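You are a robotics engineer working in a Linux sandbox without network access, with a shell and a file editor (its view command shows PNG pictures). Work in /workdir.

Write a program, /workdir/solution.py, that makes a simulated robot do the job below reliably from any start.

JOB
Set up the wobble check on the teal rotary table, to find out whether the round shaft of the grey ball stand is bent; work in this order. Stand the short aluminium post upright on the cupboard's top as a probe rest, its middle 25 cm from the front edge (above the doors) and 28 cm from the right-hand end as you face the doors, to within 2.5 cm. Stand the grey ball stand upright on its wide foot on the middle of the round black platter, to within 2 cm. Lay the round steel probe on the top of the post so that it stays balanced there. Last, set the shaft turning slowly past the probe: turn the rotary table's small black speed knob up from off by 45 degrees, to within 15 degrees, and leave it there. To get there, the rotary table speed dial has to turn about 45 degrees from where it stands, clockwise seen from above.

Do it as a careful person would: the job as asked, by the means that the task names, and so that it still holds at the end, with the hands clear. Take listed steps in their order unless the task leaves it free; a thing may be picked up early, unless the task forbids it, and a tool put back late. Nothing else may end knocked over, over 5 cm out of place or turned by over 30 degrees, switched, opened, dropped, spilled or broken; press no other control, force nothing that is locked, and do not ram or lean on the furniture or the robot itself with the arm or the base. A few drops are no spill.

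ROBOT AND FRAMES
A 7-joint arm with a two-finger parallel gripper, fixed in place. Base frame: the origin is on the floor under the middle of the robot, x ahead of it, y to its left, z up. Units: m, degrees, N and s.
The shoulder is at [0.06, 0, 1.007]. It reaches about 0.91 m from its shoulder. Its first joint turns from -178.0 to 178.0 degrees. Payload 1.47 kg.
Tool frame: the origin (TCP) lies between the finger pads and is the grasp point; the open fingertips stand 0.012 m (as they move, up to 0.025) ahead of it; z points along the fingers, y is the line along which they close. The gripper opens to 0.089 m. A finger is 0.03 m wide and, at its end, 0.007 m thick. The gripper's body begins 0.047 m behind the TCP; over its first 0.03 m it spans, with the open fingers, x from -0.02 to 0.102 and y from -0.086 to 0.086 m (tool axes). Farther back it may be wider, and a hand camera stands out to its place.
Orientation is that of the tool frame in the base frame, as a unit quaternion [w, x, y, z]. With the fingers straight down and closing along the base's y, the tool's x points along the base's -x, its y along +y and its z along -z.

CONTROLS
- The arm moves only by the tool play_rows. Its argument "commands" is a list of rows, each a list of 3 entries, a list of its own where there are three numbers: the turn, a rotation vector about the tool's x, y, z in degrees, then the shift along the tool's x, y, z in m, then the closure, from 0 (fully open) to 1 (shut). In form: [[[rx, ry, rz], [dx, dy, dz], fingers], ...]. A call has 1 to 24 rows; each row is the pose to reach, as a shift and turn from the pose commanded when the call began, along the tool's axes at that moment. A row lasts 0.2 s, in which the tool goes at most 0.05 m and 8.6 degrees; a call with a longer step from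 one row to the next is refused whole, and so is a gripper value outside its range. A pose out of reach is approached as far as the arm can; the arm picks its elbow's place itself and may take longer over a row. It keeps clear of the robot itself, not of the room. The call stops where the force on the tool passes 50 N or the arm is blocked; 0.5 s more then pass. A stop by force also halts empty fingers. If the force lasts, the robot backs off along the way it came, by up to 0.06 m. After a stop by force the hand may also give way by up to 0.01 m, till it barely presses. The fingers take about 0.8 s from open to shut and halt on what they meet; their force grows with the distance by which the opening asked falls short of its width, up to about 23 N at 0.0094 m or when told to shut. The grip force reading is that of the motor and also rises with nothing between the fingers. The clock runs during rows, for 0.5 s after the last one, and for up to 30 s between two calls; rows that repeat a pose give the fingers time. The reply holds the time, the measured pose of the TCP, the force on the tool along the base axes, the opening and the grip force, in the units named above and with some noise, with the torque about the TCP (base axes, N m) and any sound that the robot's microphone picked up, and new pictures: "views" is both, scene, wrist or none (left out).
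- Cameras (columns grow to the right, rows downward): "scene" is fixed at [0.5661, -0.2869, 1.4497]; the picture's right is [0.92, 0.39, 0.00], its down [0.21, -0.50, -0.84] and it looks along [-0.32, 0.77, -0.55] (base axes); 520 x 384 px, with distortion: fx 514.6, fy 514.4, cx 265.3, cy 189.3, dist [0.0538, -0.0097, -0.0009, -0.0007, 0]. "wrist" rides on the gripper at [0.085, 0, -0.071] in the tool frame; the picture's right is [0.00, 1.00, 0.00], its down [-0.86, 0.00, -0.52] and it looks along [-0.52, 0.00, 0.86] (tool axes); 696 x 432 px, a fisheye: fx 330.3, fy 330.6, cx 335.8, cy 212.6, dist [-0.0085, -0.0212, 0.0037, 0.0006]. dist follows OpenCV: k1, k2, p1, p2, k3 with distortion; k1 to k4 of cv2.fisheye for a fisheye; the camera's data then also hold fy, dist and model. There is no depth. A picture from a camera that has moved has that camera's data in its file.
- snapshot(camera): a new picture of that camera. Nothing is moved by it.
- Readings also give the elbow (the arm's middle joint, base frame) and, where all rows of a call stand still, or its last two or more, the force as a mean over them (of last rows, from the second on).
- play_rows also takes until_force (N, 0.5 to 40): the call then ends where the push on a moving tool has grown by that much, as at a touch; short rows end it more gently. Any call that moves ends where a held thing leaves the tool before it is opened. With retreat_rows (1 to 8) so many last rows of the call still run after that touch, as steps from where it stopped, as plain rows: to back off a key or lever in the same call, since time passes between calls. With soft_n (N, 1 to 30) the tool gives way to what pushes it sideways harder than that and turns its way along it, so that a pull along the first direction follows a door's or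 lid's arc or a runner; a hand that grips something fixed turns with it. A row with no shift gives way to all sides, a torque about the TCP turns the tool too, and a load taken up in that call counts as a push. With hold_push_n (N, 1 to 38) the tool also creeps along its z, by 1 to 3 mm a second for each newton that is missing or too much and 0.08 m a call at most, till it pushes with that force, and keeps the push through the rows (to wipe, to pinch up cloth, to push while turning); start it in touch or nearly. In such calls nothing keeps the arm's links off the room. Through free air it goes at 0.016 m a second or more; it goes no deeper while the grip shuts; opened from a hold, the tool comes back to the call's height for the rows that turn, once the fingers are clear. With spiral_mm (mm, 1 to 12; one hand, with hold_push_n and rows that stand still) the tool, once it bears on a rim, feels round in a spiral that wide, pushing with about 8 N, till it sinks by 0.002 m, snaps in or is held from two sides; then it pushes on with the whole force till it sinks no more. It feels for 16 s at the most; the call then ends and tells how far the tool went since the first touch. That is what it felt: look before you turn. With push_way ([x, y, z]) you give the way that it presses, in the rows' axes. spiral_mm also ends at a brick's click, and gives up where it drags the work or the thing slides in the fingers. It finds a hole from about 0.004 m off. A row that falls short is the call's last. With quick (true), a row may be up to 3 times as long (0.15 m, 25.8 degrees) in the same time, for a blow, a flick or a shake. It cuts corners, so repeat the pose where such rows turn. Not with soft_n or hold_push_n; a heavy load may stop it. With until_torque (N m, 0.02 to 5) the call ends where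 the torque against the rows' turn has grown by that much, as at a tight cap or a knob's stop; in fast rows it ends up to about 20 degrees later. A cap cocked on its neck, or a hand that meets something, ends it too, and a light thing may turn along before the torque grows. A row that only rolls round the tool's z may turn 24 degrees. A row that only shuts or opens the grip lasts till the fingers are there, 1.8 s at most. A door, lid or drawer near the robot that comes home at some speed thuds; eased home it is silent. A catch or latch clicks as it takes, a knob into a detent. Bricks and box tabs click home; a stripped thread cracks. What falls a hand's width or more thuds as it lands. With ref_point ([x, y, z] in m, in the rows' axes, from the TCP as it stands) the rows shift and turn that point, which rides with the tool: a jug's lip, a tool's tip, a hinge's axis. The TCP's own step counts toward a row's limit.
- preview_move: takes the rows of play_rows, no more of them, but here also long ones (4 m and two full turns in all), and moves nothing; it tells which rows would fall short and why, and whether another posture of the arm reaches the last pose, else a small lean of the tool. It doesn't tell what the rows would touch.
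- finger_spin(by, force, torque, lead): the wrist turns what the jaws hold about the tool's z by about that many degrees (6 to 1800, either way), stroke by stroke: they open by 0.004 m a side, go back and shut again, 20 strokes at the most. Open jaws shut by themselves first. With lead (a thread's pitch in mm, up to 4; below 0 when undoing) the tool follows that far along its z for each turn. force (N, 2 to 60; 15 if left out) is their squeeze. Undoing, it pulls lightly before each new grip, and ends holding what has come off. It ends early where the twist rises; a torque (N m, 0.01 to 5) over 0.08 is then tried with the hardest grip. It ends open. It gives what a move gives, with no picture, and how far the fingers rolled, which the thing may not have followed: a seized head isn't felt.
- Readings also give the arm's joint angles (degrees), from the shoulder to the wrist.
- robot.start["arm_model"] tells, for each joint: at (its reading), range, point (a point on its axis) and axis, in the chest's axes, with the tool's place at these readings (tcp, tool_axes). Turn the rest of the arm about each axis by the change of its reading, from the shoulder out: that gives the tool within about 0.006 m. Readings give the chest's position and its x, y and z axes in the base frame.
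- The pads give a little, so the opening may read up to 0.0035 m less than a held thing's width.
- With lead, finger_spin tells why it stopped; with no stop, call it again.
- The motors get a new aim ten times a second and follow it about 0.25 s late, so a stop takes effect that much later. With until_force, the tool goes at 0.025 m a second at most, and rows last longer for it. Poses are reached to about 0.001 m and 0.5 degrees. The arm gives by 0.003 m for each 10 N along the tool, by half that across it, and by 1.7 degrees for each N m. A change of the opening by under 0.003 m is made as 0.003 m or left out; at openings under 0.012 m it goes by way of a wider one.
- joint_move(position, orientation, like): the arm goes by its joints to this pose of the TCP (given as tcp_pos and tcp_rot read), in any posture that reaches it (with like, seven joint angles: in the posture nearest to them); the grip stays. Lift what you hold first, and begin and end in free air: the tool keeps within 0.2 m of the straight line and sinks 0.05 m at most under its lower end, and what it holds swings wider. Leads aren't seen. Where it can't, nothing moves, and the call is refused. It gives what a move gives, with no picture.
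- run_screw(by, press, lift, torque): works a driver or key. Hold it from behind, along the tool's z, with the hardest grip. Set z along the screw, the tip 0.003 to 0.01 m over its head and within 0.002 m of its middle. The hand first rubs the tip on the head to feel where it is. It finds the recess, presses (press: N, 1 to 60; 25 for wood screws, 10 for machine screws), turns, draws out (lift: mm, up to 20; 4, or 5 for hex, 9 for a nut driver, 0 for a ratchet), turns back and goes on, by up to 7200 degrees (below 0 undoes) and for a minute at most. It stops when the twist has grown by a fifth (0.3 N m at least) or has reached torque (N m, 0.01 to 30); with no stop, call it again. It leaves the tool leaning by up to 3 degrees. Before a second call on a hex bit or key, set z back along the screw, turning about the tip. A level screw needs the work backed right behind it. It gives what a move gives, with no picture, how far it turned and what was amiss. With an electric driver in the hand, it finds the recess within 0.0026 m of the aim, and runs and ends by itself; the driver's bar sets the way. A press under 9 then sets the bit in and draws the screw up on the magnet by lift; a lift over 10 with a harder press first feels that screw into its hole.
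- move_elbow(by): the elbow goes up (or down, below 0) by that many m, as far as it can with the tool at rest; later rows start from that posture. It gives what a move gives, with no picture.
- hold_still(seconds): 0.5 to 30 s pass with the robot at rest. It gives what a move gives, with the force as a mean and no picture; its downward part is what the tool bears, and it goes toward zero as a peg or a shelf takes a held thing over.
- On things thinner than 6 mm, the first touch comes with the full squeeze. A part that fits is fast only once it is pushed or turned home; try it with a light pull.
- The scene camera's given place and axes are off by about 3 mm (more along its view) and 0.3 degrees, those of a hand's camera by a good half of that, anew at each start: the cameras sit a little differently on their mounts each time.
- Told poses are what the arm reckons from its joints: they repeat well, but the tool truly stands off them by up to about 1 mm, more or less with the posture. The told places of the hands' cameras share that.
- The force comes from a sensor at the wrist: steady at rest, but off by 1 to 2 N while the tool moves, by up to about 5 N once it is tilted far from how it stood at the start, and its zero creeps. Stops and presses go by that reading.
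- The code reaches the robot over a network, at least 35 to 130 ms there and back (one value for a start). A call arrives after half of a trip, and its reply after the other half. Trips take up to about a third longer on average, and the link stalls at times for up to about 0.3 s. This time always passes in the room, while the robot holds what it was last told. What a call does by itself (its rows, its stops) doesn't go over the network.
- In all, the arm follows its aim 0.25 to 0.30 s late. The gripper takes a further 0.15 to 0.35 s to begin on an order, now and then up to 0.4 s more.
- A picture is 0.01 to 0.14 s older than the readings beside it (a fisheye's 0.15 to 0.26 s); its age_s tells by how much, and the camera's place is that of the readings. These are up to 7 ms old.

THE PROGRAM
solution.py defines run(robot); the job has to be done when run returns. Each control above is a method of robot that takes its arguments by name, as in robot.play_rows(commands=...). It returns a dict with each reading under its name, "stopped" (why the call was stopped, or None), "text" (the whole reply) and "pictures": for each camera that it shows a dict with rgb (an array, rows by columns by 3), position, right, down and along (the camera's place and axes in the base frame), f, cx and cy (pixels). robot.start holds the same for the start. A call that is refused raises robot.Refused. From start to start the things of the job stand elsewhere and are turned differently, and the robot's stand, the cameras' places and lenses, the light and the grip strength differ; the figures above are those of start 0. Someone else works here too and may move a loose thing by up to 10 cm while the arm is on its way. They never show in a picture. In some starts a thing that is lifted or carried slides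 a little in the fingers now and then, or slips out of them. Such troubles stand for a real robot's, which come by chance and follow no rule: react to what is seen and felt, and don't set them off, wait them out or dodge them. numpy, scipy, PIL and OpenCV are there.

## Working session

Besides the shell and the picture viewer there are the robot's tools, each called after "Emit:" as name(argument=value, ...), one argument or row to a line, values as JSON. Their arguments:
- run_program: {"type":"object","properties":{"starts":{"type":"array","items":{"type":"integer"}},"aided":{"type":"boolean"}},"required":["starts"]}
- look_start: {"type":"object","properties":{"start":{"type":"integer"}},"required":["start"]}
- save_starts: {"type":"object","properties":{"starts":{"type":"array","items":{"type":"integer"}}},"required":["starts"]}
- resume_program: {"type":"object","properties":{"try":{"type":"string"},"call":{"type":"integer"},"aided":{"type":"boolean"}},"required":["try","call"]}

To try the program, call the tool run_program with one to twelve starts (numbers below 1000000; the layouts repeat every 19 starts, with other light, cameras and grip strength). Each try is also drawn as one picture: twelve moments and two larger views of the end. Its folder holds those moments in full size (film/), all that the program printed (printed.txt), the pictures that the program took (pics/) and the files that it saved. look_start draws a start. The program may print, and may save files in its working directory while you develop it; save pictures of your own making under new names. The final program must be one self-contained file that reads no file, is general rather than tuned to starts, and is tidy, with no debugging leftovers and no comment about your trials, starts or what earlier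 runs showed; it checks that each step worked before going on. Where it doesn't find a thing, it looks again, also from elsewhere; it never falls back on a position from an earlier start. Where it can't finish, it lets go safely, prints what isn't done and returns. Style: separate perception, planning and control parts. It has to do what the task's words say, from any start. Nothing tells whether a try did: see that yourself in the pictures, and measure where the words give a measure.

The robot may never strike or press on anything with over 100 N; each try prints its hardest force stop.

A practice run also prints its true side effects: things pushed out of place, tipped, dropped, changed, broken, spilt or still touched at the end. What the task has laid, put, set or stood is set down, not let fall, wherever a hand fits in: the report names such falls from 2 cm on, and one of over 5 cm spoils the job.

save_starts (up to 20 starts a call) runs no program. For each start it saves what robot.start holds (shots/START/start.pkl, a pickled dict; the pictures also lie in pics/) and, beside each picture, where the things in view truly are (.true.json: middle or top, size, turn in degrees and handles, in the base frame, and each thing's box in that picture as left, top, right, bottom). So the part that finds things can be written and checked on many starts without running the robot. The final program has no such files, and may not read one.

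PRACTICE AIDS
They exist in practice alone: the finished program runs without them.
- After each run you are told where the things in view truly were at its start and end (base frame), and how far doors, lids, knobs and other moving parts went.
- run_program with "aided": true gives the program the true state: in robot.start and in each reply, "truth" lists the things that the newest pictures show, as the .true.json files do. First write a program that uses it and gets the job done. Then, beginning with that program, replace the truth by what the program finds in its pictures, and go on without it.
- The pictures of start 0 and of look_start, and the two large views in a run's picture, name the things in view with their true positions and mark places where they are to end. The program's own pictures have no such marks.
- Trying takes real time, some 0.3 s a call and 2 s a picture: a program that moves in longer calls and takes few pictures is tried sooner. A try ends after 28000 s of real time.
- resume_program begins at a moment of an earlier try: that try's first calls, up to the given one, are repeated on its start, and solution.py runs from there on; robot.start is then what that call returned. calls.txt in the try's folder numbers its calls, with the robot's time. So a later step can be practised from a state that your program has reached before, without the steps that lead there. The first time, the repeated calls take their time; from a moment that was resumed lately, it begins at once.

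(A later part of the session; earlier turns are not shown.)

Emit:
run_program(
  starts=[0,1,3,16],
  aided=true,
)

```text
start 0: the program ran to its end; ended at 565 s after 306 calls; force stops 0; side effects: none; picture: runs/006_start0/film.png
truly, at the start (base frame, m): short aluminium post middle [0.509, 0.29, 0.924], turned 97.0 degrees; side cupboard top top [0.506, 0.77, 0.82], turned -90.0 degrees; grey ball stand middle [0.455, 0.419, 0.851], turned 151.0 degrees; platter top top [0.525, 0.27, 0.884], turned 180.0 degrees; steel probe middle [0.333, 0.434, 0.828], turned 106.0 degrees; short post top top [0.509, 0.29, 0.964], turned 85.0 degrees; rotary table speed dial middle [0.4, 0.27, 0.887], turned to 0.0 degrees (shut 0.0, open 180.0)
truly, at the end (base frame, m): short aluminium post middle [0.527, 0.402, 0.86], turned 105.0 degrees; side cupboard top top [0.506, 0.77, 0.82], turned -90.0 degrees; grey ball stand middle [0.524, 0.273, 0.915], turned 136.0 degrees; platter top top [0.525, 0.27, 0.884], turned -180.0 degrees; steel probe middle [0.333, 0.434, 0.828], turned 106.0 degrees; short post top top [0.527, 0.402, 0.9], turned 93.0 degrees; rotary table speed dial middle [0.4, 0.27, 0.887], turned to 0.0 degrees (shut 0.0, open 180.0); rotary table platter middle [0.525, 0.27, 0.88], turned to 0.4 degrees (shut 0.0, open 360.0); rotary table middle [0.48, 0.27, 0.847], turned 180.0 degrees; rotary table plug middle [0.738, 0.41, 0.95], turned -90.0 degrees; rotary table cord middle [0.681, 0.354, 0.845]; right charger spring contact middle [0.396, 0.562, 0.844], slid to -0.0 (shut 0.0, open 0.003); charger plug middle [0.738, 0.55, 0.95], turned -90.0 degrees; battery charger middle [0.42, 0.59, 0.833], turned 180.0 degrees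; charger cord middle [0.624, 0.58, 0.84]; left charger spring contact middle [0.397, 0.618, 0.844], slid to -0.0 (shut 0.0, open 0.003)
truly, parts that move: rotary table speed dial turns from 0 (shut) to 180 (open) degrees: 0 at the start, 0 to 0 on the way, 0 at the end; rotary table platter turns from 0 (shut) to 360 (open) degrees: -0 at the start, -0 to 0.4 on the way, 0.4 at the end; right charger spring contact slides from 0 (shut) to 3 (open) mm: -0 at the start, -0 to -0 on the way, -0 at the end; left charger spring contact slides from 0 (shut) to 3 (open) mm: -0 at the start, -0 to -0 on the way, -0 at the end
Trouble: the fingers met something on their way to the probe. Trouble: the fingers met something on their way to the probe. Trouble: the fingers met something on their way to the probe. Trouble: the fingers met something on their way to the probe. Trouble: the fingers met something on their way to the probe. Trouble: the fingers met something on their way to the probe. Trouble: the fingers met something on their way to the probe. Trouble: the fingers met something on their way to the probe. Trouble: the fingers met something on their way to the probe. Trouble: the fingers met something on their way to the probe. Trouble: the fingers met something on their way to the probe. Trouble: the fingers met something on their way to the probe. Trouble: the fingers met something on their way to the probe. Trouble: the fingers met something on their way to the probe. Trouble: the fingers met something on their way to the probe. Trouble: the fingers met something on their way to the probe. Trouble: the fingers met something on their way to the probe. Trouble: the fingers met something on their way to the probe. Trouble: the fingers met something on their way to the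 probe. Not done: laying the probe on the post; turning the speed knob up. real 311

start 1: the program ran to its end; ended at 555 s after 302 calls; force stops 0; side effects: none; picture: runs/006_start1/film.png
truly, at the start (base frame, m): short aluminium post middle [0.492, 0.263, 0.924], turned -111.0 degrees; side cupboard top top [0.506, 0.77, 0.82], turned -90.0 degrees; grey ball stand middle [0.455, 0.423, 0.851], turned -155.0 degrees; platter top top [0.525, 0.27, 0.884], turned 180.0 degrees; steel probe middle [0.363, 0.45, 0.828], turned 12.0 degrees; short post top top [0.492, 0.263, 0.964], turned -123.0 degrees; rotary table speed dial middle [0.4, 0.27, 0.887], turned to 0.0 degrees (shut 0.0, open 180.0); rotary table platter middle [0.525, 0.27, 0.88], turned to 0.0 degrees (shut 0.0, open 360.0); rotary table middle [0.48, 0.27, 0.847], turned 180.0 degrees
truly, at the end (base frame, m): short aluminium post middle [0.527, 0.404, 0.86], turned -90.0 degrees; side cupboard top top [0.506, 0.77, 0.82], turned -90.0 degrees; grey ball stand middle [0.521, 0.275, 0.915], turned -171.0 degrees; platter top top [0.525, 0.27, 0.884], turned -180.0 degrees; steel probe middle [0.363, 0.45, 0.828], turned 12.0 degrees; short post top top [0.527, 0.404, 0.9], turned -102.0 degrees; rotary table speed dial middle [0.4, 0.27, 0.887], turned to 0.0 degrees (shut 0.0, open 180.0); rotary table platter middle [0.525, 0.27, 0.88], turned to 0.4 degrees (shut 0.0, open 360.0); rotary table middle [0.48, 0.27, 0.847], turned 180.0 degrees; rotary table plug middle [0.738, 0.41, 0.95], turned -90.0 degrees; rotary table cord middle [0.681, 0.354, 0.845]; charger plug middle [0.738, 0.55, 0.95], turned -90.0 degrees; battery charger middle [0.42, 0.59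, 0.833], turned 180.0 degrees; charger cord middle [0.624, 0.58, 0.84]; left charger spring contact middle [0.397, 0.618, 0.844], slid to -0.0 (shut 0.0, open 0.003)
truly, parts that move: rotary table speed dial turns from 0 (shut) to 180 (open) degrees: 0 at the start, 0 to 0 on the way, 0 at the end; rotary table platter turns from 0 (shut) to 360 (open) degrees: 0 at the start, -0.2 to 0.4 on the way, 0.4 at the end; right charger spring contact slides from 0 (shut) to 3 (open) mm: -0 at the start, -0 to -0 on the way, -0 at the end; left charger spring contact slides from 0 (shut) to 3 (open) mm: -0 at the start, -0 to -0 on the way, -0 at the end; right side cupboard door turns from 0 (shut) to 108 (open) degrees: 0 at the start, 0 to 0 on the way, 0 at the end
Trouble: the fingers met something on their way to the probe. Trouble: the fingers met something on their way to the probe. Trouble: the fingers met something on their way to the probe. Trouble: the fingers met something on their way to the probe. Trouble: the fingers met something on their way to the probe. Trouble: the fingers met something on their way to the probe. Trouble: the fingers met something on their way to the probe. Trouble: the fingers met something on their way to the probe. Trouble: the fingers met something on their way to the probe. Trouble: the fingers met something on their way to the probe. Trouble: the fingers met something on their way to the probe. Trouble: the fingers met something on their way to the probe. Trouble: the fingers met something on their way to the probe. Trouble: the fingers met something on their way to the probe. Trouble: the fingers met something on their way to the probe. Trouble: the fingers met something on their way to the probe. Trouble: the fingers met something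 on their way to the probe. Trouble: the fingers met something on their way to the probe. Trouble: the fingers met something on their way to the probe. Not done: laying the probe on the post; turning the speed knob up. real 310

start 3: the program ran to its end; ended at 177 s after 103 calls; force stops 0; side effects: none; picture: runs/006_start3/film.png
truly, at the start (base frame, m): short aluminium post middle [0.508, 0.158, 0.924], turned -2.0 degrees; side cupboard top top [0.506, 0.67, 0.82], turned -90.0 degrees; grey ball stand middle [0.453, 0.362, 0.851], turned 97.0 degrees; platter top top [0.525, 0.17, 0.884], turned 180.0 degrees; steel probe middle [0.36, 0.331, 0.828], turned 55.0 degrees; short post top top [0.508, 0.158, 0.964], turned -14.0 degrees; rotary table speed dial middle [0.4, 0.17, 0.887], turned to 0.0 degrees (shut 0.0, open 180.0); right charger spring contact middle [0.396, 0.462, 0.844], slid to -0.0 (shut 0.0, open 0.003); battery charger middle [0.42, 0.49, 0.833], turned 180.0 degrees
truly, at the end (base frame, m): short aluminium post middle [0.527, 0.295, 0.86], turned 0.0 degrees; side cupboard top top [0.506, 0.67, 0.82], turned -90.0 degrees; grey ball stand middle [0.525, 0.168, 0.915], turned 79.0 degrees; platter top top [0.525, 0.17, 0.884], turned 179.0 degrees; steel probe middle [0.528, 0.293, 0.908], turned 90.0 degrees; short post top top [0.527, 0.295, 0.9], turned -12.0 degrees; rotary table speed dial middle [0.4, 0.17, 0.887], turned to 44.4 degrees (shut 0.0, open 180.0); rotary table platter middle [0.525, 0.17, 0.88], turned to -0.6 degrees (shut 0.0, open 360.0); rotary table middle [0.48, 0.17, 0.847], turned 180.0 degrees; rotary table plug middle [0.738, 0.31, 0.95], turned -90.0 degrees; rotary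 table cord middle [0.681, 0.254, 0.845]; charger plug middle [0.738, 0.45, 0.95], turned -90.0 degrees; right charger spring contact middle [0.396, 0.462, 0.844], slid to -0.0 (shut 0.0, open 0.003); battery charger middle [0.42, 0.49, 0.833], turned 180.0 degrees; charger cord middle [0.624, 0.48, 0.84]; left charger spring contact middle [0.396, 0.518, 0.844], slid to -0.0 (shut 0.0, open 0.003)
truly, parts that move: rotary table speed dial turns from 0 (shut) to 180 (open) degrees: 0 at the start, 0 to 44.5 on the way, 44.4 at the end; right charger spring contact slides from 0 (shut) to 3 (open) mm: -0 at the start, -0 to -0 on the way, -0 at the end; rotary table platter turns from 0 (shut) to 360 (open) degrees: 0 at the start, -0.6 to 0 on the way, -0.6 at the end; left charger spring contact slides from 0 (shut) to 3 (open) mm: -0 at the start, -0 to -0 on the way, -0 at the end; right side cupboard door turns from 0 (shut) to 108 (open) degrees: 0 at the start, 0 to 0 on the way, 0 at the end
Trouble: the ball stand is not where it was seen. The wobble check is set up. real 121

start 16: the program ran to its end; ended at 340 s after 198 calls; force stops 0; side effects: none; picture: runs/006_start16/film.png
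truly, at the start (base frame, m): short aluminium post middle [0.575, 0.282, 0.924], turned 73.0 degrees; side cupboard top top [0.202, 0.584, 0.82], turned -45.0 degrees; grey ball stand middle [0.396, 0.365, 0.851], turned 121.0 degrees; platter top top [0.569, 0.244, 0.884], turned -135.0 degrees; steel probe middle [0.344, 0.271, 0.828], turned -131.0 degrees; short post top top [0.575, 0.282, 0.964], turned 61.0 degrees; rotary table speed dial middle [0.481, 0.156, 0.887], turned to 0.0 degrees (shut 0.0, open 180.0); rotary table middle [0.537, 0.212, 0.847], turned -135.0 degrees; rotary table platter middle [0.569, 0.244, 0.88], turned to -0.0 degrees (shut 0.0, open 360.0)
truly, at the end (base frame, m): short aluminium post middle [0.477, 0.335, 0.86], turned 45.0 degrees; side cupboard top top [0.202, 0.584, 0.82], turned -45.0 degrees; grey ball stand middle [0.567, 0.242, 0.915], turned 155.0 degrees; platter top top [0.569, 0.244, 0.884], turned -135.0 degrees; steel probe middle [0.477, 0.334, 0.908], turned 135.0 degrees; short post top top [0.477, 0.335, 0.9], turned 33.0 degrees; rotary table speed dial middle [0.481, 0.156, 0.887], turned to 45.4 degrees (shut 0.0, open 180.0); rotary table platter middle [0.569, 0.244, 0.88], turned to -0.4 degrees (shut 0.0, open 360.0); rotary table middle [0.537, 0.212, 0.847], turned -135.0 degrees; rotary table plug middle [0.621, 0.494, 0.95], turned -45.0 degrees; rotary table cord middle [0.619, 0.414, 0.845]; right charger spring contact middle [0.272, 0.359, 0.844], slid to -0.0 (shut 0.0, open 0.003); charger plug middle [0.522, 0.593, 0.95], turned -45.0 degrees; battery charger middle [0.269, 0.396, 0.833], turned -135.0 degrees; charger cord middle [0.419, 0.533, 0.84]; left charger spring contact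 middle [0.232, 0.399, 0.844], slid to -0.0 (shut 0.0, open 0.003)
truly, parts that move: rotary table speed dial turns from 0 (shut) to 180 (open) degrees: 0 at the start, 0 to 45.4 on the way, 45.4 at the end; rotary table platter turns from 0 (shut) to 360 (open) degrees: -0 at the start, -0.5 to -0 on the way, -0.4 at the end; left charger spring contact slides from 0 (shut) to 3 (open) mm: -0 at the start, -0 to -0 on the way, -0 at the end; right charger spring contact slides from 0 (shut) to 3 (open) mm: -0 at the start, -0 to -0 on the way, -0 at the end
Trouble: the ball stand slipped out of the fingers. Trouble: the ball stand slipped out of the fingers. Trouble: the probe slipped out of the fingers. Trouble: the probe is not where it was seen. Trouble: the probe slipped out of the fingers. The wobble check is set up. real 240
```

```bash
cd /workdir; head -95 runs/006_start0/log.txt | cut -c1-230
```

```text
1 fly<views_from<learn_bench t5.9 p[0.4342,0.2935,1.0761] a[-81.0,25.0,-0.0] F[-0.2,-0.2,0.0] w0.0889 q[53,12,-6,85,-18,99,128]   
2 SNAP 0 view<views_from<learn_bench  P[0.509,0.29,0.924]/97/0 S[0.455,0.419,0.851]/151/0 R[0.333,0.434,0.828]/106/0
3 fly<views_from<learn_bench t7.8 p[0.3228,0.2685,1.0686] a[-1.0,35.0,-0.0] F[-0.2,-0.4,0.1] w0.0889 q[91,-38,-21,139,-49,73,87]   
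4 SNAP 1 view<views_from<learn_bench  P[0.509,0.29,0.924]/97/0 S[0.455,0.419,0.851]/151/0 R[0.333,0.434,0.828]/106/0
5 fly<views_from<learn_bench t9.6 p[0.3011,0.4893,1.1374] a[-1.0,38.0,0.0] F[-0.2,-0.3,0.1] w0.0889 q[93,4,-15,93,-37,77,85]   
6 SNAP 2 view<views_from<learn_bench  P[0.509,0.29,0.924]/97/0 S[0.455,0.419,0.851]/151/0 R[0.333,0.434,0.828]/106/0
7 fly<views_from<learn_bench t13.6 p[0.4823,0.2782,1.1121] a[89.0,30.0,-0.0] F[0.1,0.3,0.4] w0.0889 q[46,-6,-23,107,27,68,-74]   
8 SNAP 3 view<views_from<learn_bench  P[0.509,0.29,0.924]/97/0 S[0.455,0.419,0.851]/151/0 R[0.333,0.434,0.828]/106/0
      table [0.5249 0.2699 0.878 ] -0.3 mount [-0.0016 -0.0039  0.0049 -0.2709  0.2924  0.4885]
      corner [0.2761 0.1211 0.814 ] -0.3 goal [0.5275 0.3999 0.814 ]
      search post 8s [0.51,0.291,0.918] ax[0.0,0.0,1.0] 0.80 | [0.495,0.304,0.918] ax[0.0,0.0,1.0] 0.40 | [0.525,0.278,0.918] ax[0.0,0.0,1.0] 0.39
      search ball stand 2s [0.456,0.419,0.845] ax[0.0,0.0,1.0] 0.94 | [0.456,0.419,0.845] ax[0.0,0.0,1.0] 0.94 | [0.456,0.419,0.845] ax[0.0,0.0,1.0] 0.94
      search probe 6s [0.337,0.434,0.822] ax[-0.3,0.96,0.0] 0.75 | [0.337,0.435,0.822] ax[-0.29,0.96,0.0] 0.74 | [0.334,0.436,0.822] ax[-0.3,0.95,0.0] 0.72
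9 preview every row is in reach
10 move<take<bring t25.7 p[0.5097,0.2905,1.0382] a[97.0,-0.0,0.0] F[0.0,0.0,0.3] w0.0699 q[50,12,-19,91,4,78,-66]   
11 SNAP 4 view<look<take<bring  P[0.509,0.29,0.924]/97/0 S[0.455,0.419,0.851]/151/0 R[0.333,0.434,0.828]/106/0
      refit post [0.508,0.288,0.918] ax[0.0,0.0,1.0] 0.86
12 move<take<bring t27.2 p[0.5078,0.2883,0.9882] a[96.0,-0.0,0.0] F[-0.1,0.0,0.2] w0.0699 q[49,12,-18,99,4,70,-66]   
13 SNAP 5 view<look<take<bring  P[0.509,0.29,0.924]/97/0 S[0.455,0.419,0.851]/151/0 R[0.333,0.434,0.828]/106/0
      refit post [0.508,0.288,0.918] ax[0.0,0.0,1.0] 0.75
14 feel_down<_feel<take<bring t31.0 p[0.509,0.2875,0.9278] a[97.0,-0.0,0.0] F[0.1,-0.1,0.3] w0.0699 q[48,15,-17,106,5,60,-68]   
15 set_opening<close_on<take<bring t33.0 p[0.5088,0.2878,0.9279] a[97.0,-0.0,0.0] F[-0.2,-0.1,0.1] w0.0399 q[48,15,-17,106,5,60,-68]   
16 rise_to<carry<put<bring t34.2 p[0.5083,0.2874,0.9695] a[97.0,-0.0,0.0] F[-0.1,-0.3,-1.3] w0.0399 q[48,12,-17,102,4,67,-67]   
17 move<carry<put<bring t36.4 p[0.5284,0.3996,0.9711] a[105.0,0.0,-0.0] F[-0.1,0.0,-0.8] w0.0399 q[49,29,-12,77,6,74,-68]   
18 feel_down<_feel<carry<put t40.4 p[0.5275,0.3998,0.9039] a[105.0,-0.0,0.0] F[-0.1,-0.1,-1.0] w0.0399 q[49,32,-10,84,6,65,-68]   
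19 SNAP 6 view<_feel<carry<put<bring  P[0.527,0.402,0.9]/105/0 S[0.455,0.419,0.851]/151/0 R[0.333,0.434,0.828]/106/0
20 feel_down<_feel<carry<put t45.9 p[0.5275,0.4003,0.8689] a[105.0,-0.0,0.0] F[-0.1,-0.1,-1.1] w0.0399 q[50,34,-12,87,8,60,-68]   
21 feel_down<_feel<carry<put t47.6 p[0.5271,0.3998,0.8639] a[105.0,-0.0,-0.0] F[0.1,0.1,0.1] w0.0399 q[50,34,-12,88,8,59,-68] STOP stopped in row 6: the force on the tool changed by as much a  
22 feel_down<_feel<carry<put t48.9 p[0.5271,0.3998,0.8638] a[105.0,-0.0,-0.0] F[0.0,0.0,0.7] w0.0399 q[50,34,-12,88,8,59,-68] STOP stopped in row 4: the force on the tool changed by as much a  
23 set_opening<release<carry<put t50.5 p[0.5271,0.3997,0.8638] a[105.0,-0.0,-0.0] F[-0.1,-0.1,0.2] w0.0456 q[50,34,-12,88,8,59,-69]   
24 set_opening<release<carry<put t51.7 p[0.5271,0.3998,0.8638] a[105.0,-0.0,-0.0] F[-0.1,-0.2,0.3] w0.0536 q[50,34,-12,88,8,59,-69]   
25 rise_to<carry<put<bring t53.3 p[0.5276,0.3991,0.9334] a[105.0,-0.0,-0.0] F[-0.4,-0.5,-0.3] w0.0536 q[49,30,-12,82,6,68,-68]   
26 rise_to<views_from<survey t54.8 p[0.5284,0.3993,1.0701] a[105.0,-0.0,-0.0] F[-0.1,-0.1,0.4] w0.0536 q[46,32,-10,57,5,92,-67]   
27 set_opening<views_from<survey t56.5 p[0.5284,0.3993,1.0702] a[105.0,-0.0,-0.0] F[-0.1,0.0,0.1] w0.0889 q[46,32,-10,57,5,92,-67]   
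28 fly<views_from<survey t61.0 p[0.303,0.4908,1.1355] a[-0.0,38.0,0.0] F[-0.2,-0.4,0.3] w0.0885 q[86,4,-8,93,-38,76,85]   
29 SNAP 7 view<views_from<survey  P[0.527,0.402,0.86]/105/0 S[0.455,0.419,0.851]/151/0 R[0.333,0.434,0.828]/106/0
30 fly<views_from<survey t65.8 p[0.4845,0.2822,1.1098] a[90.0,30.0,-0.0] F[0.3,0.2,0.7] w0.0885 q[46,-5,-23,106,27,68,-74]   
31 SNAP 8 view<views_from<survey  P[0.527,0.402,0.86]/105/0 S[0.455,0.419,0.851]/151/0 R[0.333,0.434,0.828]/106/0
      refit post [0.528,0.402,0.854] ax[0.0,0.0,1.0] 0.77
      refit ball stand [0.456,0.418,0.845] ax[0.0,0.0,1.0] 0.94
      refit probe [0.336,0.435,0.822] ax[-0.31,0.95,0.0] 0.79
32 preview every row is in reach
33 move<take<bring t68.8 p[0.4574,0.4184,0.974] a[135.0,0.0,-0.0] F[0.4,-0.4,0.6] w0.0547 q[56,21,-12,89,5,70,-92]   
34 SNAP 9 view<look<take<bring  P[0.527,0.402,0.86]/105/0 S[0.455,0.419,0.851]/151/0 R[0.333,0.434,0.828]/106/0
      refit ball stand [0.458,0.417,0.845] ax[0.0,0.0,1.0] 0.91
35 move<take<bring t70.6 p[0.4571,0.4175,0.9079] a[135.0,-0.0,-0.0] F[0.2,0.0,0.6] w0.0543 q[56,24,-11,96,5,60,-92]   
36 SNAP 10 view<look<take<bring  P[0.527,0.402,0.86]/105/0 S[0.455,0.419,0.851]/151/0 R[0.333,0.434,0.828]/106/0
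      refit ball stand [0.456,0.419,0.845] ax[0.0,0.0,1.0] 0.89
37 feel_down<_feel<take<bring t73.7 p[0.4582,0.4167,0.8618] a[135.0,-0.0,0.0] F[0.2,-0.1,0.4] w0.0543 q[55,27,-10,99,6,55,-92]   
38 set_opening<close_on<take<bring t75.2 p[0.458,0.4173,0.8618] a[135.0,-0.0,0.0] F[0.1,0.2,0.6] w0.0255 q[55,27,-10,99,6,55,-92]   
39 rise_to<carry<put<bring t77.5 p[0.4585,0.4164,0.9883] a[135.0,-0.0,0.0] F[0.1,0.0,0.0] w0.0255 q[54,21,-9,87,3,73,-91]   
40 move<carry<put<bring t80.4 p[0.5248,0.2699,0.9867] a[120.0,0.0,0.0] F[-0.2,0.1,0.1] w0.0255 q[44,13,-15,98,4,69,-92]   
41 feel_down<_feel<carry<put t82.2 p[0.5252,0.2703,0.9663] a[120.0,0.0,-0.0] F[0.0,0.0,0.1] w0.0255 q[47,14,-19,101,5,66,-93]   
42 SNAP 11 view<_feel<carry<put<bring  P[0.527,0.402,0.86]/105/0 S[0.523,0.273,0.956]/136/0 R[0.333,0.434,0.828]/106/0
43 feel_down<_feel<carry<put t87.6 p[0.5244,0.2699,0.9309] a[120.0,-0.0,-0.0] F[0.1,-0.1,0.1] w0.0255 q[47,15,-18,105,5,61,-93]   
44 feel_down<_feel<carry<put t89.4 p[0.5254,0.2698,0.926] a[120.0,0.0,-0.0] F[0.3,0.0,0.6] w0.0255 q[46,16,-18,105,6,60,-94] STOP stopped in row 6: the force on the tool changed by as much a  
45 feel_down<_feel<carry<put t90.7 p[0.5254,0.2698,0.926] a[120.0,0.0,-0.0] F[0.3,0.0,0.9] w0.0255 q[46,16,-18,105,6,60,-94] STOP stopped in row 4: the force on the tool changed by as much a  
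46 set_opening<release<carry<put t91.9 p[0.5254,0.2698,0.9259] a[120.0,0.0,-0.0] F[0.1,-0.1,0.4] w0.0312 q[46,16,-18,105,6,60,-94]   
47 set_opening<release<carry<put t93.1 p[0.5254,0.2698,0.9259] a[120.0,0.0,-0.0] F[0.1,0.0,0.4] w0.0391 q[46,16,-18,105,6,60,-94]   
48 rise_to<carry<put<bring t94.7 p[0.5252,0.2701,0.996] a[120.0,0.0,-0.0] F[-0.1,0.0,0.2] w0.0391 q[46,13,-17,97,4,71,-92]   
49 rise_to<views_from<survey t95.7 p[0.5253,0.2706,1.0692] a[120.0,0.0,-0.0] F[-0.1,0.0,-0.4] w0.0391 q[44,12,-17,85,4,83,-92]   
50 set_opening<views_from<survey t97.3 p[0.5258,0.2702,1.0699] a[120.0,0.0,0.0] F[0.1,0.1,0.2] w0.0885 q[44,13,-17,85,4,83,-92]   
51 fly<views_from<survey t101.6 p[0.3023,0.4917,1.1362] a[-0.0,38.0,-0.0] F[0.0,-0.2,0.2] w0.0885 q[81,4,-3,93,-38,77,85]   
52 SNAP 12 view<views_from<survey  P[0.527,0.402,0.86]/105/0 S[0.524,0.273,0.915]/136/0 R[0.333,0.434,0.828]/106/0
53 fly<views_from<survey t105.7 p[0.4852,0.2821,1.1104] a[90.0,30.0,-0.0] F[0.3,0.2,0.5] w0.0885 q[52,-6,-28,106,27,68,-74]   
54 SNAP 13 view<views_from<survey  P[0.527,0.402,0.86]/105/0 S[0.524,0.273,0.915]/136/0 R[0.333,0.434,0.828]/106/0
      refit post [0.527,0.402,0.854] ax[0.0,0.0,1.0] 0.77
      refit ball stand [0.522,0.275,0.909] ax[0.0,0.0,1.0] 0.86
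      refit probe [0.336,0.434,0.822] ax[-0.29,0.96,0.0] 0.78
55 preview every row is in reach
56 move<take<bring t109.7 p[0.336,0.4335,0.9504] a[107.0,0.0,0.0] F[0.0,0.1,0.4] w0.0456 q[66,9,-9,108,2,62,-50]   
57 SNAP 14 view<look<take<bring  P[0.527,0.402,0.86]/105/0 S[0.524,0.273,0.915]/136/0 R[0.333,0.434,0.828]/106/0
      refit probe [0.335,0.432,0.822] ax[-0.28,0.96,0.0] 0.82
58 move<take<bring t112.4 p[0.3352,0.432,0.8655] a[107.0,-0.0,-0.0] F[0.0,-0.1,0.3] w0.0456 q[65,15,-8,116,2,49,-51]   
59 SNAP 15 view<look<take<bring  P[0.527,0.402,0.86]/105/0 S[0.524,0.273,0.915]/136/0 R[0.333,0.434,0.828]/106/0
      refit probe [0.332,0.434,0.822] ax[-0.27,0.96,0.0] 0.79
60 feel_down<_feel<take<bring t116.5 p[0.3354,0.4315,0.8432] a[107.0,-0.0,-0.0] F[0.0,-0.3,0.7] w0.0456 q[67,17,-10,117,4,46,-52] STOP stopped in row 17: the force on the tool changed by as much   
61 feel_down<_feel<take<bring t117.8 p[0.3357,0.4316,0.8431] a[107.0,-0.0,-0.0] F[0.1,-0.4,1.0] w0.0456 q[67,17,-10,117,4,46,-52] STOP stopped in row 4: the force on the tool changed by as much a  
Trouble: the fingers met something on their way to the probe.
62 rise_to<let_go t121.6 p[0.3353,0.4308,1.0701] a[107.0,-0.0,-0.0] F[-0.1,0.0,0.1] w0.0456 q[65,6,-8,92,1,81,-50]   
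63 set_opening<views_from<survey t123.6 p[0.3353,0.4309,1.0701] a[107.0,-0.0,-0.0] F[-0.1,0.0,0.0] w0.0889 q[65,6,-8,92,1,81,-50]   
64 fly<views_from<survey t127.0 p[0.3022,0.491,1.1359] a[-0.0,38.0,0.0] F[-0.2,-0.3,-0.1] w0.0889 q[80,4,-2,93,-38,77,86]   
65 SNAP 16 view<views_from<survey  P[0.527,0.402,0.86]/105/0 S[0.524,0.273,0.915]/136/0 R[0.333,0.434,0.828]/106/0
66 fly<views_from<survey t131.0 p[0.485,0.2821,1.1101] a[90.0,30.0,-0.0] F[0.1,0.3,0.7] w0.0889 q[51,-6,-27,106,26,68,-74]   
67 SNAP 17 view<views_from<survey  P[0.527,0.402,0.86]/105/0 S[0.524,0.273,0.915]/136/0 R[0.333,0.434,0.828]/106/0
      refit post [0.528,0.402,0.854] ax[0.0,0.0,1.0] 0.75
      refit ball stand [0.523,0.274,0.909] ax[0.0,0.0,1.0] 0.85
      refit probe [0.336,0.435,0.822] ax[-0.3,0.95,0.0] 0.77
68 preview every row is in reach
69 move<take<bring t134.2 p[0.3353,0.4352,0.9557] a[108.0,25.0,0.0] F[0.0,0.5,0.1] w0.046 q[62,1,-11,124,30,45,-76]   
70 SNAP 18 view<look<take<bring  P[0.527,0.402,0.86]/105/0 S[0.524,0.273,0.915]/136/0 R[0.333,0.434,0.828]/106/0
      refit probe [0.335,0.434,0.822] ax[-0.31,0.95,0.0] 0.86
71 move<take<bring t136.2 p[0.3356,0.4339,0.8702] a[108.0,25.0,0.0] F[0.2,0.5,0.5] w0.046 q[61,9,-9,128,40,35,-86]   
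72 SNAP 19 view<look<take<bring  P[0.527,0.402,0.86]/105/0 S[0.524,0.273,0.915]/136/0 R[0.333,0.434,0.828]/106/0
      refit probe [0.333,0.435,0.822] ax[-0.3,0.95,0.0] 0.70
```

```bash
cd /workdir; grep -n -A200 "SNAP 4 " runs/006_start16/log.txt | grep -v "fly<\|preview\|set_opening" | cut -c1-210 | sed 's/^[0-9]*-//' | head -150
```

```text
16:11 SNAP 4 view<look<take<bring  P[0.575,0.282,0.924]/73/0 S[0.396,0.365,0.851]/121/0 R[0.344,0.271,0.828]/-131/0
      refit post [0.573,0.284,0.922] ax[0.0,0.0,1.0] 0.79
12 move<take<bring t33.2 p[0.5735,0.283,0.9918] a[-17.0,-0.0,-0.0] F[0.1,0.2,0.3] w0.0699 q[20,23,11,83,-5,75,49]   
13 SNAP 5 view<look<take<bring  P[0.575,0.282,0.924]/73/0 S[0.396,0.365,0.851]/121/0 R[0.344,0.271,0.828]/-131/0
      refit post [0.574,0.283,0.922] ax[0.0,0.0,1.0] 0.74
14 feel_down<_feel<take<bring t37.1 p[0.5732,0.2843,0.9312] a[-18.0,0.0,-0.0] F[-0.1,0.0,0.2] w0.0699 q[20,24,11,91,-5,65,50]   
16 rise_to<carry<put<bring t40.2 p[0.5728,0.2849,0.9729] a[-17.0,-0.0,-0.0] F[0.5,-0.1,-1.7] w0.0401 q[20,23,11,86,-4,72,49]   
17 move<carry<put<bring t42.5 p[0.4758,0.3373,0.9743] a[-45.0,0.0,0.0] F[0.3,0.2,-1.2] w0.0401 q[29,12,12,101,-3,67,86]   
18 feel_down<_feel<carry<put t46.5 p[0.4764,0.3372,0.907] a[-45.0,-0.0,0.0] F[-0.1,-0.1,-1.3] w0.0401 q[29,16,11,107,-4,57,87]   
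19 SNAP 6 view<_feel<carry<put<bring  P[0.478,0.335,0.9]/45/0 S[0.396,0.365,0.851]/121/0 R[0.344,0.271,0.828]/-131/0
20 feel_down<_feel<carry<put t52.0 p[0.4764,0.3378,0.8714] a[-45.0,0.0,0.0] F[0.1,0.1,-1.1] w0.0401 q[29,19,11,110,-4,52,87]   
21 feel_down<_feel<carry<put t53.2 p[0.4759,0.3375,0.8713] a[-45.0,-0.0,-0.0] F[-0.1,-0.1,0.4] w0.0401 q[29,19,11,109,-4,52,87] STOP stopped in row 3: the force on the tool changed by as much a  
22 feel_down<_feel<carry<put t54.6 p[0.4762,0.3377,0.8713] a[-45.0,-0.0,-0.0] F[0.0,0.1,0.6] w0.0401 q[29,19,11,109,-4,52,87] STOP stopped in row 4: the force on the tool changed by as much a  
25 rise_to<carry<put<bring t58.8 p[0.4755,0.3369,0.9407] a[-45.0,-0.0,-0.0] F[0.5,-0.5,-0.5] w0.0543 q[29,14,11,104,-3,63,86]   
26 rise_to<views_from<survey t60.2 p[0.4749,0.3373,1.0653] a[-45.0,-0.0,-0.0] F[0.6,-0.1,-0.7] w0.0543 q[29,12,12,86,-2,82,86]   
29 SNAP 7 view<views_from<survey  P[0.477,0.335,0.86]/45/0 S[0.396,0.365,0.851]/121/0 R[0.344,0.271,0.828]/-131/0
31 SNAP 8 view<views_from<survey  P[0.477,0.335,0.86]/45/0 S[0.396,0.365,0.851]/121/0 R[0.344,0.271,0.828]/-131/0
      refit post [0.476,0.335,0.858] ax[0.0,0.0,1.0] 0.78
      refit ball stand [0.395,0.364,0.849] ax[0.0,0.0,1.0] 0.92
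      refit probe [0.343,0.27,0.826] ax[0.66,0.75,0.0] 0.84
33 move<take<bring t69.9 p[0.3957,0.3657,0.9756] a[135.0,0.0,-0.0] F[0.2,0.0,-0.4] w0.0543 q[20,5,28,110,-2,65,-86]   
34 SNAP 9 view<look<take<bring  P[0.477,0.335,0.86]/45/0 S[0.396,0.365,0.851]/121/0 R[0.344,0.271,0.828]/-131/0
      refit ball stand [0.393,0.365,0.849] ax[0.0,0.0,1.0] 0.93
35 move<take<bring t71.7 p[0.3933,0.3646,0.9125] a[135.0,-0.0,0.0] F[0.2,-0.3,0.8] w0.0543 q[21,9,28,117,-5,56,-84]   
36 SNAP 10 view<look<take<bring  P[0.477,0.335,0.86]/45/0 S[0.396,0.365,0.851]/121/0 R[0.344,0.271,0.828]/-131/0
      refit ball stand [0.393,0.366,0.849] ax[0.0,0.0,1.0] 0.89
37 feel_down<_feel<take<bring t74.8 p[0.3927,0.3654,0.8652] a[135.0,-0.0,0.0] F[0.1,-0.1,0.1] w0.0543 q[22,13,27,120,-8,49,-81]   
39 rise_to<carry<put<bring t77.8 p[0.3925,0.365,0.9453] a[135.0,0.0,-0.0] F[0.0,-0.3,0.3] w0.0 q[20,6,28,114,-3,60,-85] STOP stopped in row 6: the held thing left the tool; the commande  
Trouble: the ball stand slipped out of the fingers.
42 rise_to<let_go t82.4 p[0.3924,0.3648,1.0658] a[135.0,0.0,-0.0] F[0.6,0.4,-0.4] w0.0141 q[20,3,28,98,-1,80,-86]   
45 SNAP 11 view<views_from<survey  P[0.477,0.335,0.86]/45/0 S[0.395,0.363,0.851]/123/0 R[0.344,0.271,0.828]/-131/0
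47 SNAP 12 view<views_from<survey  P[0.477,0.335,0.86]/45/0 S[0.395,0.363,0.851]/123/0 R[0.344,0.271,0.828]/-131/0
      refit post [0.476,0.334,0.858] ax[0.0,0.0,1.0] 0.79
      refit probe [0.343,0.269,0.826] ax[0.66,0.75,0.0] 0.81
      search ball stand 1s [0.394,0.362,0.849] ax[0.0,0.0,1.0] 0.93 | [0.394,0.362,0.849] ax[0.0,0.0,1.0] 0.93 | [0.394,0.362,0.849] ax[0.0,0.0,1.0] 0.93
49 move<take<bring t94.0 p[0.3952,0.3613,0.9756] a[135.0,0.0,0.0] F[0.8,-0.1,0.2] w0.054 q[19,5,29,110,-2,66,-86]   
50 SNAP 13 view<look<take<bring  P[0.477,0.335,0.86]/45/0 S[0.395,0.363,0.851]/123/0 R[0.344,0.271,0.828]/-131/0
      refit ball stand [0.394,0.363,0.849] ax[0.0,0.0,1.0] 0.94
51 move<take<bring t95.7 p[0.3938,0.3642,0.9126] a[135.0,0.0,0.0] F[0.2,0.0,0.0] w0.054 q[19,9,29,117,-5,56,-84]   
52 SNAP 14 view<look<take<bring  P[0.477,0.335,0.86]/45/0 S[0.395,0.363,0.851]/123/0 R[0.344,0.271,0.828]/-131/0
      refit ball stand [0.392,0.364,0.849] ax[0.0,0.0,1.0] 0.89
53 feel_down<_feel<take<bring t98.8 p[0.3937,0.3628,0.8655] a[135.0,-0.0,0.0] F[0.0,-0.1,-0.1] w0.054 q[20,13,28,120,-9,49,-82]   
55 rise_to<carry<put<bring t103.1 p[0.394,0.3626,0.9922] a[135.0,-0.0,0.0] F[0.1,0.0,-0.6] w0.0253 q[19,4,30,108,-2,68,-86]   
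56 move<carry<put<bring t104.3 p[0.4331,0.335,0.9918] a[129.0,-0.0,0.0] F[0.4,-0.2,-0.2] w0.0 q[16,6,27,107,-3,68,-85] STOP stopped in row 4: the held thing left the tool; the commande thud 
Trouble: the ball stand slipped out of the fingers.
59 rise_to<let_go t108.3 p[0.4325,0.3352,1.0646] a[129.0,0.0,-0.0] F[0.1,-0.1,-0.2] w0.0141 q[16,5,27,96,-2,80,-85]   
62 SNAP 15 view<views_from<survey  P[0.477,0.335,0.86]/45/0 S[0.392,0.326,0.857]/169/18 R[0.348,0.268,0.828]/-131/34
64 SNAP 16 view<views_from<survey  P[0.477,0.335,0.86]/45/0 S[0.392,0.326,0.857]/169/18 R[0.348,0.268,0.828]/-131/34
      refit post [0.476,0.335,0.858] ax[0.0,0.0,1.0] 0.79
      refit probe [0.345,0.266,0.826] ax[0.69,0.73,0.0] 0.82
      search ball stand 1s [0.388,0.321,0.849] ax[0.0,0.0,1.0] 0.74 | [0.388,0.321,0.849] ax[0.0,0.0,1.0] 0.74 | [0.388,0.321,0.849] ax[0.0,0.0,1.0] 0.74
66 move<take<bring t121.5 p[0.3862,0.3204,0.9763] a[45.0,0.0,-0.0] F[0.1,-0.2,-0.2] w0.054 q[9,-3,35,118,2,64,-2]   
67 SNAP 17 view<look<take<bring  P[0.477,0.335,0.86]/45/0 S[0.392,0.326,0.857]/169/18 R[0.348,0.268,0.828]/-131/34
      refit ball stand [0.385,0.318,0.849] ax[0.0,0.0,1.0] 0.79
68 move<take<bring t123.3 p[0.3845,0.3186,0.9122] a[45.0,-0.0,0.0] F[0.0,0.3,0.5] w0.054 q[10,1,35,125,-1,54,0]   
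69 SNAP 18 view<look<take<bring  P[0.477,0.335,0.86]/45/0 S[0.392,0.326,0.857]/169/18 R[0.348,0.268,0.828]/-131/34
      refit ball stand [0.386,0.32,0.849] ax[0.0,0.0,1.0] 0.74
70 feel_down<_feel<take<bring t126.4 p[0.3862,0.3181,0.8659] a[45.0,-0.0,0.0] F[-0.2,0.2,-0.3] w0.054 q[10,6,34,128,-5,47,3]   
72 rise_to<carry<put<bring t130.2 p[0.3858,0.318,0.9919] a[45.0,0.0,-0.0] F[0.4,0.1,-0.2] w0.0256 q[10,-4,34,117,3,67,-3]   
73 move<carry<put<bring t133.6 p[0.5673,0.2437,0.9898] a[30.0,-0.0,-0.0] F[0.2,0.4,-0.5] w0.0256 q[2,19,28,91,-9,72,2]   
74 feel_down<_feel<carry<put t135.3 p[0.5675,0.2428,0.9702] a[30.0,-0.0,0.0] F[0.0,-0.3,0.1] w0.0256 q[2,20,28,93,-9,69,2]   
75 SNAP 19 view<_feel<carry<put<bring  P[0.477,0.335,0.86]/45/0 S[0.577,0.249,0.952]/153/21 R[0.347,0.267,0.828]/-131/34
76 feel_down<_feel<carry<put t140.6 p[0.5673,0.2433,0.9399] a[30.0,0.0,-0.0] F[0.1,-0.1,0.2] w0.0256 q[2,21,27,97,-10,64,2] STOP stopped in row 23: the force on the tool changed by as much   
77 feel_down<_feel<carry<put t141.9 p[0.5675,0.2434,0.9399] a[30.0,0.0,-0.0] F[0.1,-0.4,0.4] w0.0256 q[2,21,27,97,-10,64,2] STOP stopped in row 4: the force on the tool changed by as much a  
80 rise_to<carry<put<bring t146.6 p[0.567,0.2435,1.0098] a[30.0,0.0,-0.0] F[0.1,0.3,-0.3] w0.0391 q[3,18,27,89,-9,75,2]   
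81 rise_to<views_from<survey t147.8 p[0.5679,0.2436,1.0654] a[30.0,1.0,-0.0] F[0.1,0.2,0.0] w0.0391 q[4,19,27,79,-9,84,2]   
84 SNAP 20 view<views_from<survey  P[0.477,0.335,0.86]/45/0 S[0.583,0.252,0.915]/156/0 R[0.347,0.267,0.828]/-131/34
86 SNAP 21 view<views_from<survey  P[0.477,0.335,0.86]/45/0 S[0.583,0.252,0.915]/156/0 R[0.347,0.267,0.828]/-131/34
      refit post [0.475,0.336,0.858] ax[0.0,0.0,1.0] 0.68
      refit ball stand [0.579,0.254,0.913] ax[0.0,0.0,1.0] 0.71
      refit probe [0.346,0.269,0.826] ax[0.66,0.75,0.0] 0.83
      search ball stand 2s [0.579,0.254,0.913] ax[0.0,0.0,1.0] 0.71 | [0.579,0.254,0.913] ax[0.0,0.0,1.0] 0.71 | [0.58,0.254,0.913] ax[0.0,0.0,1.0] 0.71
88 move<take<bring t159.1 p[0.5799,0.2538,1.0412] a[105.0,0.0,-0.0] F[0.0,0.2,-0.3] w0.054 q[16,21,13,78,-4,81,-76]   
89 SNAP 22 view<look<take<bring  P[0.477,0.335,0.86]/45/0 S[0.583,0.252,0.915]/156/0 R[0.347,0.267,0.828]/-131/34
      refit ball stand [0.581,0.252,0.913] ax[0.0,0.0,1.0] 0.78
90 move<take<bring t160.8 p[0.581,0.2515,0.9753] a[105.0,-0.0,0.0] F[-0.3,0.1,0.0] w0.054 q[15,22,13,88,-5,71,-76]   
91 SNAP 23 view<look<take<bring  P[0.477,0.335,0.86]/45/0 S[0.583,0.252,0.915]/156/0 R[0.347,0.267,0.828]/-131/34
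      refit ball stand [0.58,0.254,0.913] ax[0.0,0.0,1.0] 0.76
92 feel_down<_feel<take<bring t164.0 p[0.5806,0.2526,0.9295] a[105.0,-0.0,-0.0] F[-0.1,-0.2,0.2] w0.054 q[15,23,13,94,-6,64,-75]   
94 rise_to<carry<put<bring t167.5 p[0.581,0.253,0.9721] a[105.0,-0.0,-0.0] F[0.0,-0.1,-0.4] w0.0256 q[15,21,13,89,-5,70,-76]   
95 move<carry<put<bring t168.4 p[0.5673,0.2429,0.971] a[105.0,0.0,0.0] F[0.1,0.2,-0.7] w0.0256 q[14,18,13,94,-4,69,-76]   
96 SNAP 24 view<_feel<carry<put<bring  P[0.477,0.335,0.86]/45/0 S[0.568,0.242,0.954]/155/1 R[0.347,0.267,0.828]/-131/34
97 feel_down<_feel<carry<put t173.9 p[0.567,0.2435,0.9357] a[105.0,-0.0,-0.0] F[-0.1,-0.3,-0.7] w0.0256 q[14,20,13,98,-5,63,-76]   
98 feel_down<_feel<carry<put t175.3 p[0.5674,0.2433,0.9328] a[105.0,0.0,0.0] F[0.0,0.0,0.3] w0.0256 q[14,20,13,98,-5,63,-77] STOP stopped in row 4: the force on the tool changed by as much a  
99 feel_down<_feel<carry<put t176.7 p[0.5671,0.2432,0.9328] a[105.0,0.0,0.0] F[-0.2,0.0,0.5] w0.0256 q[14,20,13,98,-5,63,-77] STOP stopped in row 4: the force on the tool changed by as much a  
102 rise_to<carry<put<bring t180.7 p[0.5668,0.2432,1.0035] a[105.0,0.0,-0.0] F[0.1,-0.2,-0.3] w0.0391 q[14,17,14,89,-4,74,-77]   
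103 rise_to<views_from<survey t181.8 p[0.5675,0.2438,1.0642] a[105.0,0.0,0.0] F[0.2,0.0,-0.1] w0.0391 q[14,18,14,78,-4,84,-77]   
106 SNAP 25 view<views_from<survey  P[0.477,0.335,0.86]/45/0 S[0.567,0.242,0.915]/155/0 R[0.347,0.267,0.828]/-131/34
108 SNAP 26 view<views_from<survey  P[0.477,0.335,0.86]/45/0 S[0.567,0.242,0.915]/155/0 R[0.347,0.267,0.828]/-131/34
      refit post [0.476,0.334,0.858] ax[0.0,0.0,1.0] 0.78
      refit ball stand [0.567,0.242,0.913] ax[0.0,0.0,1.0] 0.73
      refit probe [0.348,0.268,0.826] ax[0.67,0.74,0.0] 0.81
      search ball stand 2s [0.567,0.242,0.913] ax[0.0,0.0,1.0] 0.73 | [0.567,0.242,0.913] ax[0.0,0.0,1.0] 0.73 | [0.567,0.242,0.913] ax[0.0,0.0,1.0] 0.73
111 move<take<bring t195.1 p[0.349,0.2668,0.9542] a[48.0,-0.0,-0.0] F[0.1,0.6,-0.5] w0.046 q[-1,-18,41,133,13,62,-16]   
112 SNAP 27 view<look<take<bring  P[0.477,0.335,0.86]/45/0 S[0.567,0.242,0.915]/155/0 R[0.347,0.267,0.828]/-131/34
      refit probe [0.345,0.267,0.826] ax[0.66,0.75,0.0] 0.84
113 move<take<bring t197.0 p[0.3452,0.2686,0.8688] a[49.0,-0.0,0.0] F[-0.1,-0.2,0.1] w0.046 q[-1,-9,44,141,9,45,-13]   
114 SNAP 28 view<look<take<bring  P[0.477,0.335,0.86]/45/0 S[0.567,0.242,0.915]/155/0 R[0.347,0.267,0.828]/-131/34
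      refit probe [0.346,0.268,0.826] ax[0.67,0.74,0.0] 0.81
115 feel_down<_feel<take<bring t201.6 p[0.3447,0.2676,0.8437] a[49.0,-0.0,0.0] F[-0.2,0.1,0.4] w0.046 q[-2,-5,45,143,6,40,-10] STOP stopped in row 20: the force on the tool changed by as much   
116 feel_down<_feel<take<bring t202.7 p[0.3448,0.2676,0.8437] a[49.0,-0.0,0.0] F[-0.1,0.0,0.1] w0.046 q[-2,-5,45,143,6,40,-10] STOP stopped in row 3: the force on the tool changed by as much a  
117 move<take<bring t203.5 p[0.346,0.2683,0.8473] a[49.0,-0.0,-0.0] F[0.3,0.0,-0.5] w0.046 q[-2,-5,45,143,5,41,-10]   
119 rise_to<carry<put<bring t206.6 p[0.3451,0.2679,0.9368] a[49.0,0.0,-0.0] F[0.1,-0.2,-0.5] w0.0 q[1,-17,40,136,12,58,-16] STOP stopped in row 6: the held thing left the tool; the commande  
Trouble: the probe slipped out of the fingers.
122 rise_to<let_go t211.4 p[0.3453,0.268,1.0654] a[49.0,0.0,-0.0] F[-0.1,-0.6,-0.6] w0.0141 q[2,-21,34,118,12,80,-17]   
125 SNAP 29 view<views_from<survey  P[0.477,0.335,0.86]/45/0 S[0.567,0.242,0.915]/155/0 R[0.351,0.268,0.828]/-129/125
127 SNAP 30 view<views_from<survey  P[0.477,0.335,0.86]/45/0 S[0.567,0.242,0.915]/155/0 R[0.351,0.268,0.828]/-129/125
      refit post [0.476,0.335,0.858] ax[0.0,0.0,1.0] 0.74
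      refit ball stand [0.566,0.243,0.913] ax[0.0,0.0,1.0] 0.74
      search ball stand 2s [0.567,0.243,0.913] ax[0.0,0.0,1.0] 0.74 | [0.567,0.243,0.913] ax[0.0,0.0,1.0] 0.74 | [0.567,0.243,0.913] ax[0.0,0.0,1.0] 0.74
      search probe 3s [0.35,0.269,0.826] ax[0.64,0.77,0.0] 0.86 | [0.349,0.269,0.826] ax[0.63,0.77,0.0] 0.85 | [0.349,0.27,0.826] ax[0.67,0.75,0.0] 0.81
130 move<take<bring t227.5 p[0.3487,0.2688,0.9547] a[51.0,-0.0,0.0] F[-0.4,-0.1,-0.3] w0.0464 q[-1,-18,40,133,13,62,-19]   
131 SNAP 31 view<look<take<bring  P[0.477,0.335,0.86]/45/0 S[0.567,0.242,0.915]/155/0 R[0.351,0.268,0.828]/-129/125
      refit probe [0.349,0.269,0.826] ax[0.64,0.77,0.0] 0.94
132 move<take<bring t229.4 p[0.3498,0.2698,0.8685] a[50.0,0.0,-0.0] F[-0.2,-0.2,-0.2] w0.0464 q[-2,-8,45,141,8,45,-13]   
133 SNAP 32 view<look<take<bring  P[0.477,0.335,0.86]/45/0 S[0.567,0.242,0.915]/155/0 R[0.409,0.341,0.828]/-129/151
      refit probe [0.349,0.274,0.826] ax[0.51,0.86,0.0] 0.08
Trouble: the probe is not where it was seen.
134 rise_to<let_go t232.9 p[0.3505,0.2688,1.0662] a[50.0,0.0,-0.0] F[0.5,0.0,-0.4] w0.0464 q[-1,-21,36,117,12,80,-19]   
137 SNAP 33 view<views_from<survey  P[0.477,0.335,0.86]/45/0 S[0.567,0.242,0.915]/155/0 R[0.409,0.341,0.828]/-129/151
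139 SNAP 34 view<views_from<survey  P[0.477,0.335,0.86]/45/0 S[0.567,0.242,0.915]/155/0 R[0.409,0.341,0.828]/-129/151
      refit post [0.476,0.336,0.858] ax[0.0,0.0,1.0] 0.69
      refit ball stand [0.566,0.242,0.913] ax[0.0,0.0,1.0] 0.72
      search ball stand 2s [0.567,0.242,0.913] ax[0.0,0.0,1.0] 0.72 | [0.567,0.242,0.913] ax[0.0,0.0,1.0] 0.72 | [0.566,0.242,0.913] ax[0.0,0.0,1.0] 0.72
      search probe 4s [0.406,0.344,0.826] ax[0.62,0.78,0.0] 0.71 | [0.406,0.344,0.826] ax[0.62,0.78,0.0] 0.71 | [0.407,0.342,0.826] ax[0.62,0.78,0.0] 0.70
142 move<take<bring t249.0 p[0.3987,0.3363,0.9561] a[51.0,5.0,0.0] F[-0.1,0.1,-0.2] w0.0464 q[11,-2,33,122,2,55,-8]   
143 SNAP 35 view<look<take<bring  P[0.477,0.335,0.86]/45/0 S[0.567,0.242,0.915]/155/0 R[0.409,0.341,0.828]/-129/151
      refit probe [0.406,0.341,0.826] ax[0.62,0.79,0.0] 0.95
144 move<take<bring t250.9 p[0.3996,0.332,0.8705] a[51.0,5.0,0.0] F[0.1,-0.1,-0.3] w0.0464 q[12,6,32,129,-4,41,-5]   
145 SNAP 36 view<look<take<bring  P[0.477,0.335,0.86]/45/0 S[0.567,0.242,0.915]/155/0 R[0.409,0.341,0.828]/-129/151
      refit probe [0.408,0.343,0.826] ax[0.66,0.75,0.0] 0.87
146 feel_down<_feel<take<bring t255.6 p[0.3999,0.3326,0.8448] a[52.0,5.0,-0.0] F[-0.2,-0.5,0.2] w0.0464 q[13,10,32,130,-7,37,-2] STOP stopped in row 20: the force on the tool changed by as much   
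147 feel_down<_feel<take<bring t256.9 p[0.3999,0.3327,0.8448] a[52.0,5.0,0.0] F[-0.1,-0.4,0.1] w0.0464 q[13,10,32,130,-7,37,-2] STOP stopped in row 4: the force on the tool changed by as much a  
148 move<take<bring t257.7 p[0.3996,0.3327,0.8486] a[52.0,5.0,-0.0] F[0.0,0.4,-0.4] w0.0464 q[13,9,32,130,-7,37,-3]   
150 rise_to<carry<put<bring t260.5 p[0.3991,0.3334,0.907] a[52.0,5.0,-0.0] F[-0.2,-0.3,0.2] w0.0 q[12,2,33,127,-1,46,-7] STOP stopped in row 4: the held thing left the tool; the commande  
Trouble: the probe slipped out of the fingers.
153 rise_to<let_go t265.6 p[0.3987,0.333,1.0655] a[52.0,5.0,-0.0] F[-0.3,0.4,0.0] w0.0141 q[12,-6,31,108,4,72,-10]   
156 SNAP 37 view<views_from<survey  P[0.477,0.335,0.86]/45/0 S[0.567,0.242,0.915]/155/0 R[0.409,0.343,0.828]/-128/146
158 SNAP 38 view<views_from<survey  P[0.477,0.335,0.86]/45/0 S[0.567,0.242,0.915]/155/0 R[0.409,0.343,0.828]/-128/146
      refit post [0.476,0.335,0.858] ax[0.0,0.0,1.0] 0.79
      refit ball stand [0.564,0.243,0.913] ax[0.0,0.0,1.0] 0.71
      search ball stand 2s [0.564,0.243,0.913] ax[0.0,0.0,1.0] 0.71 | [0.564,0.243,0.913] ax[0.0,0.0,1.0] 0.71 | [0.564,0.243,0.913] ax[0.0,0.0,1.0] 0.71
      search probe 4s [0.406,0.342,0.826] ax[0.63,0.77,0.0] 0.78 | [0.406,0.342,0.826] ax[0.67,0.74,0.0] 0.69 | [0.411,0.347,0.826] ax[0.68,0.73,0.0] 0.59
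160 move<take<bring t282.0 p[0.3987,0.3331,0.956] a[50.0,5.0,-0.0] F[-0.1,0.0,-0.3] w0.0464 q[10,-2,34,122,2,55,-8]   
161 SNAP 39 view<look<take<bring  P[0.477,0.335,0.86]/45/0 S[0.567,0.242,0.915]/155/0 R[0.409,0.343,0.828]/-128/146
```

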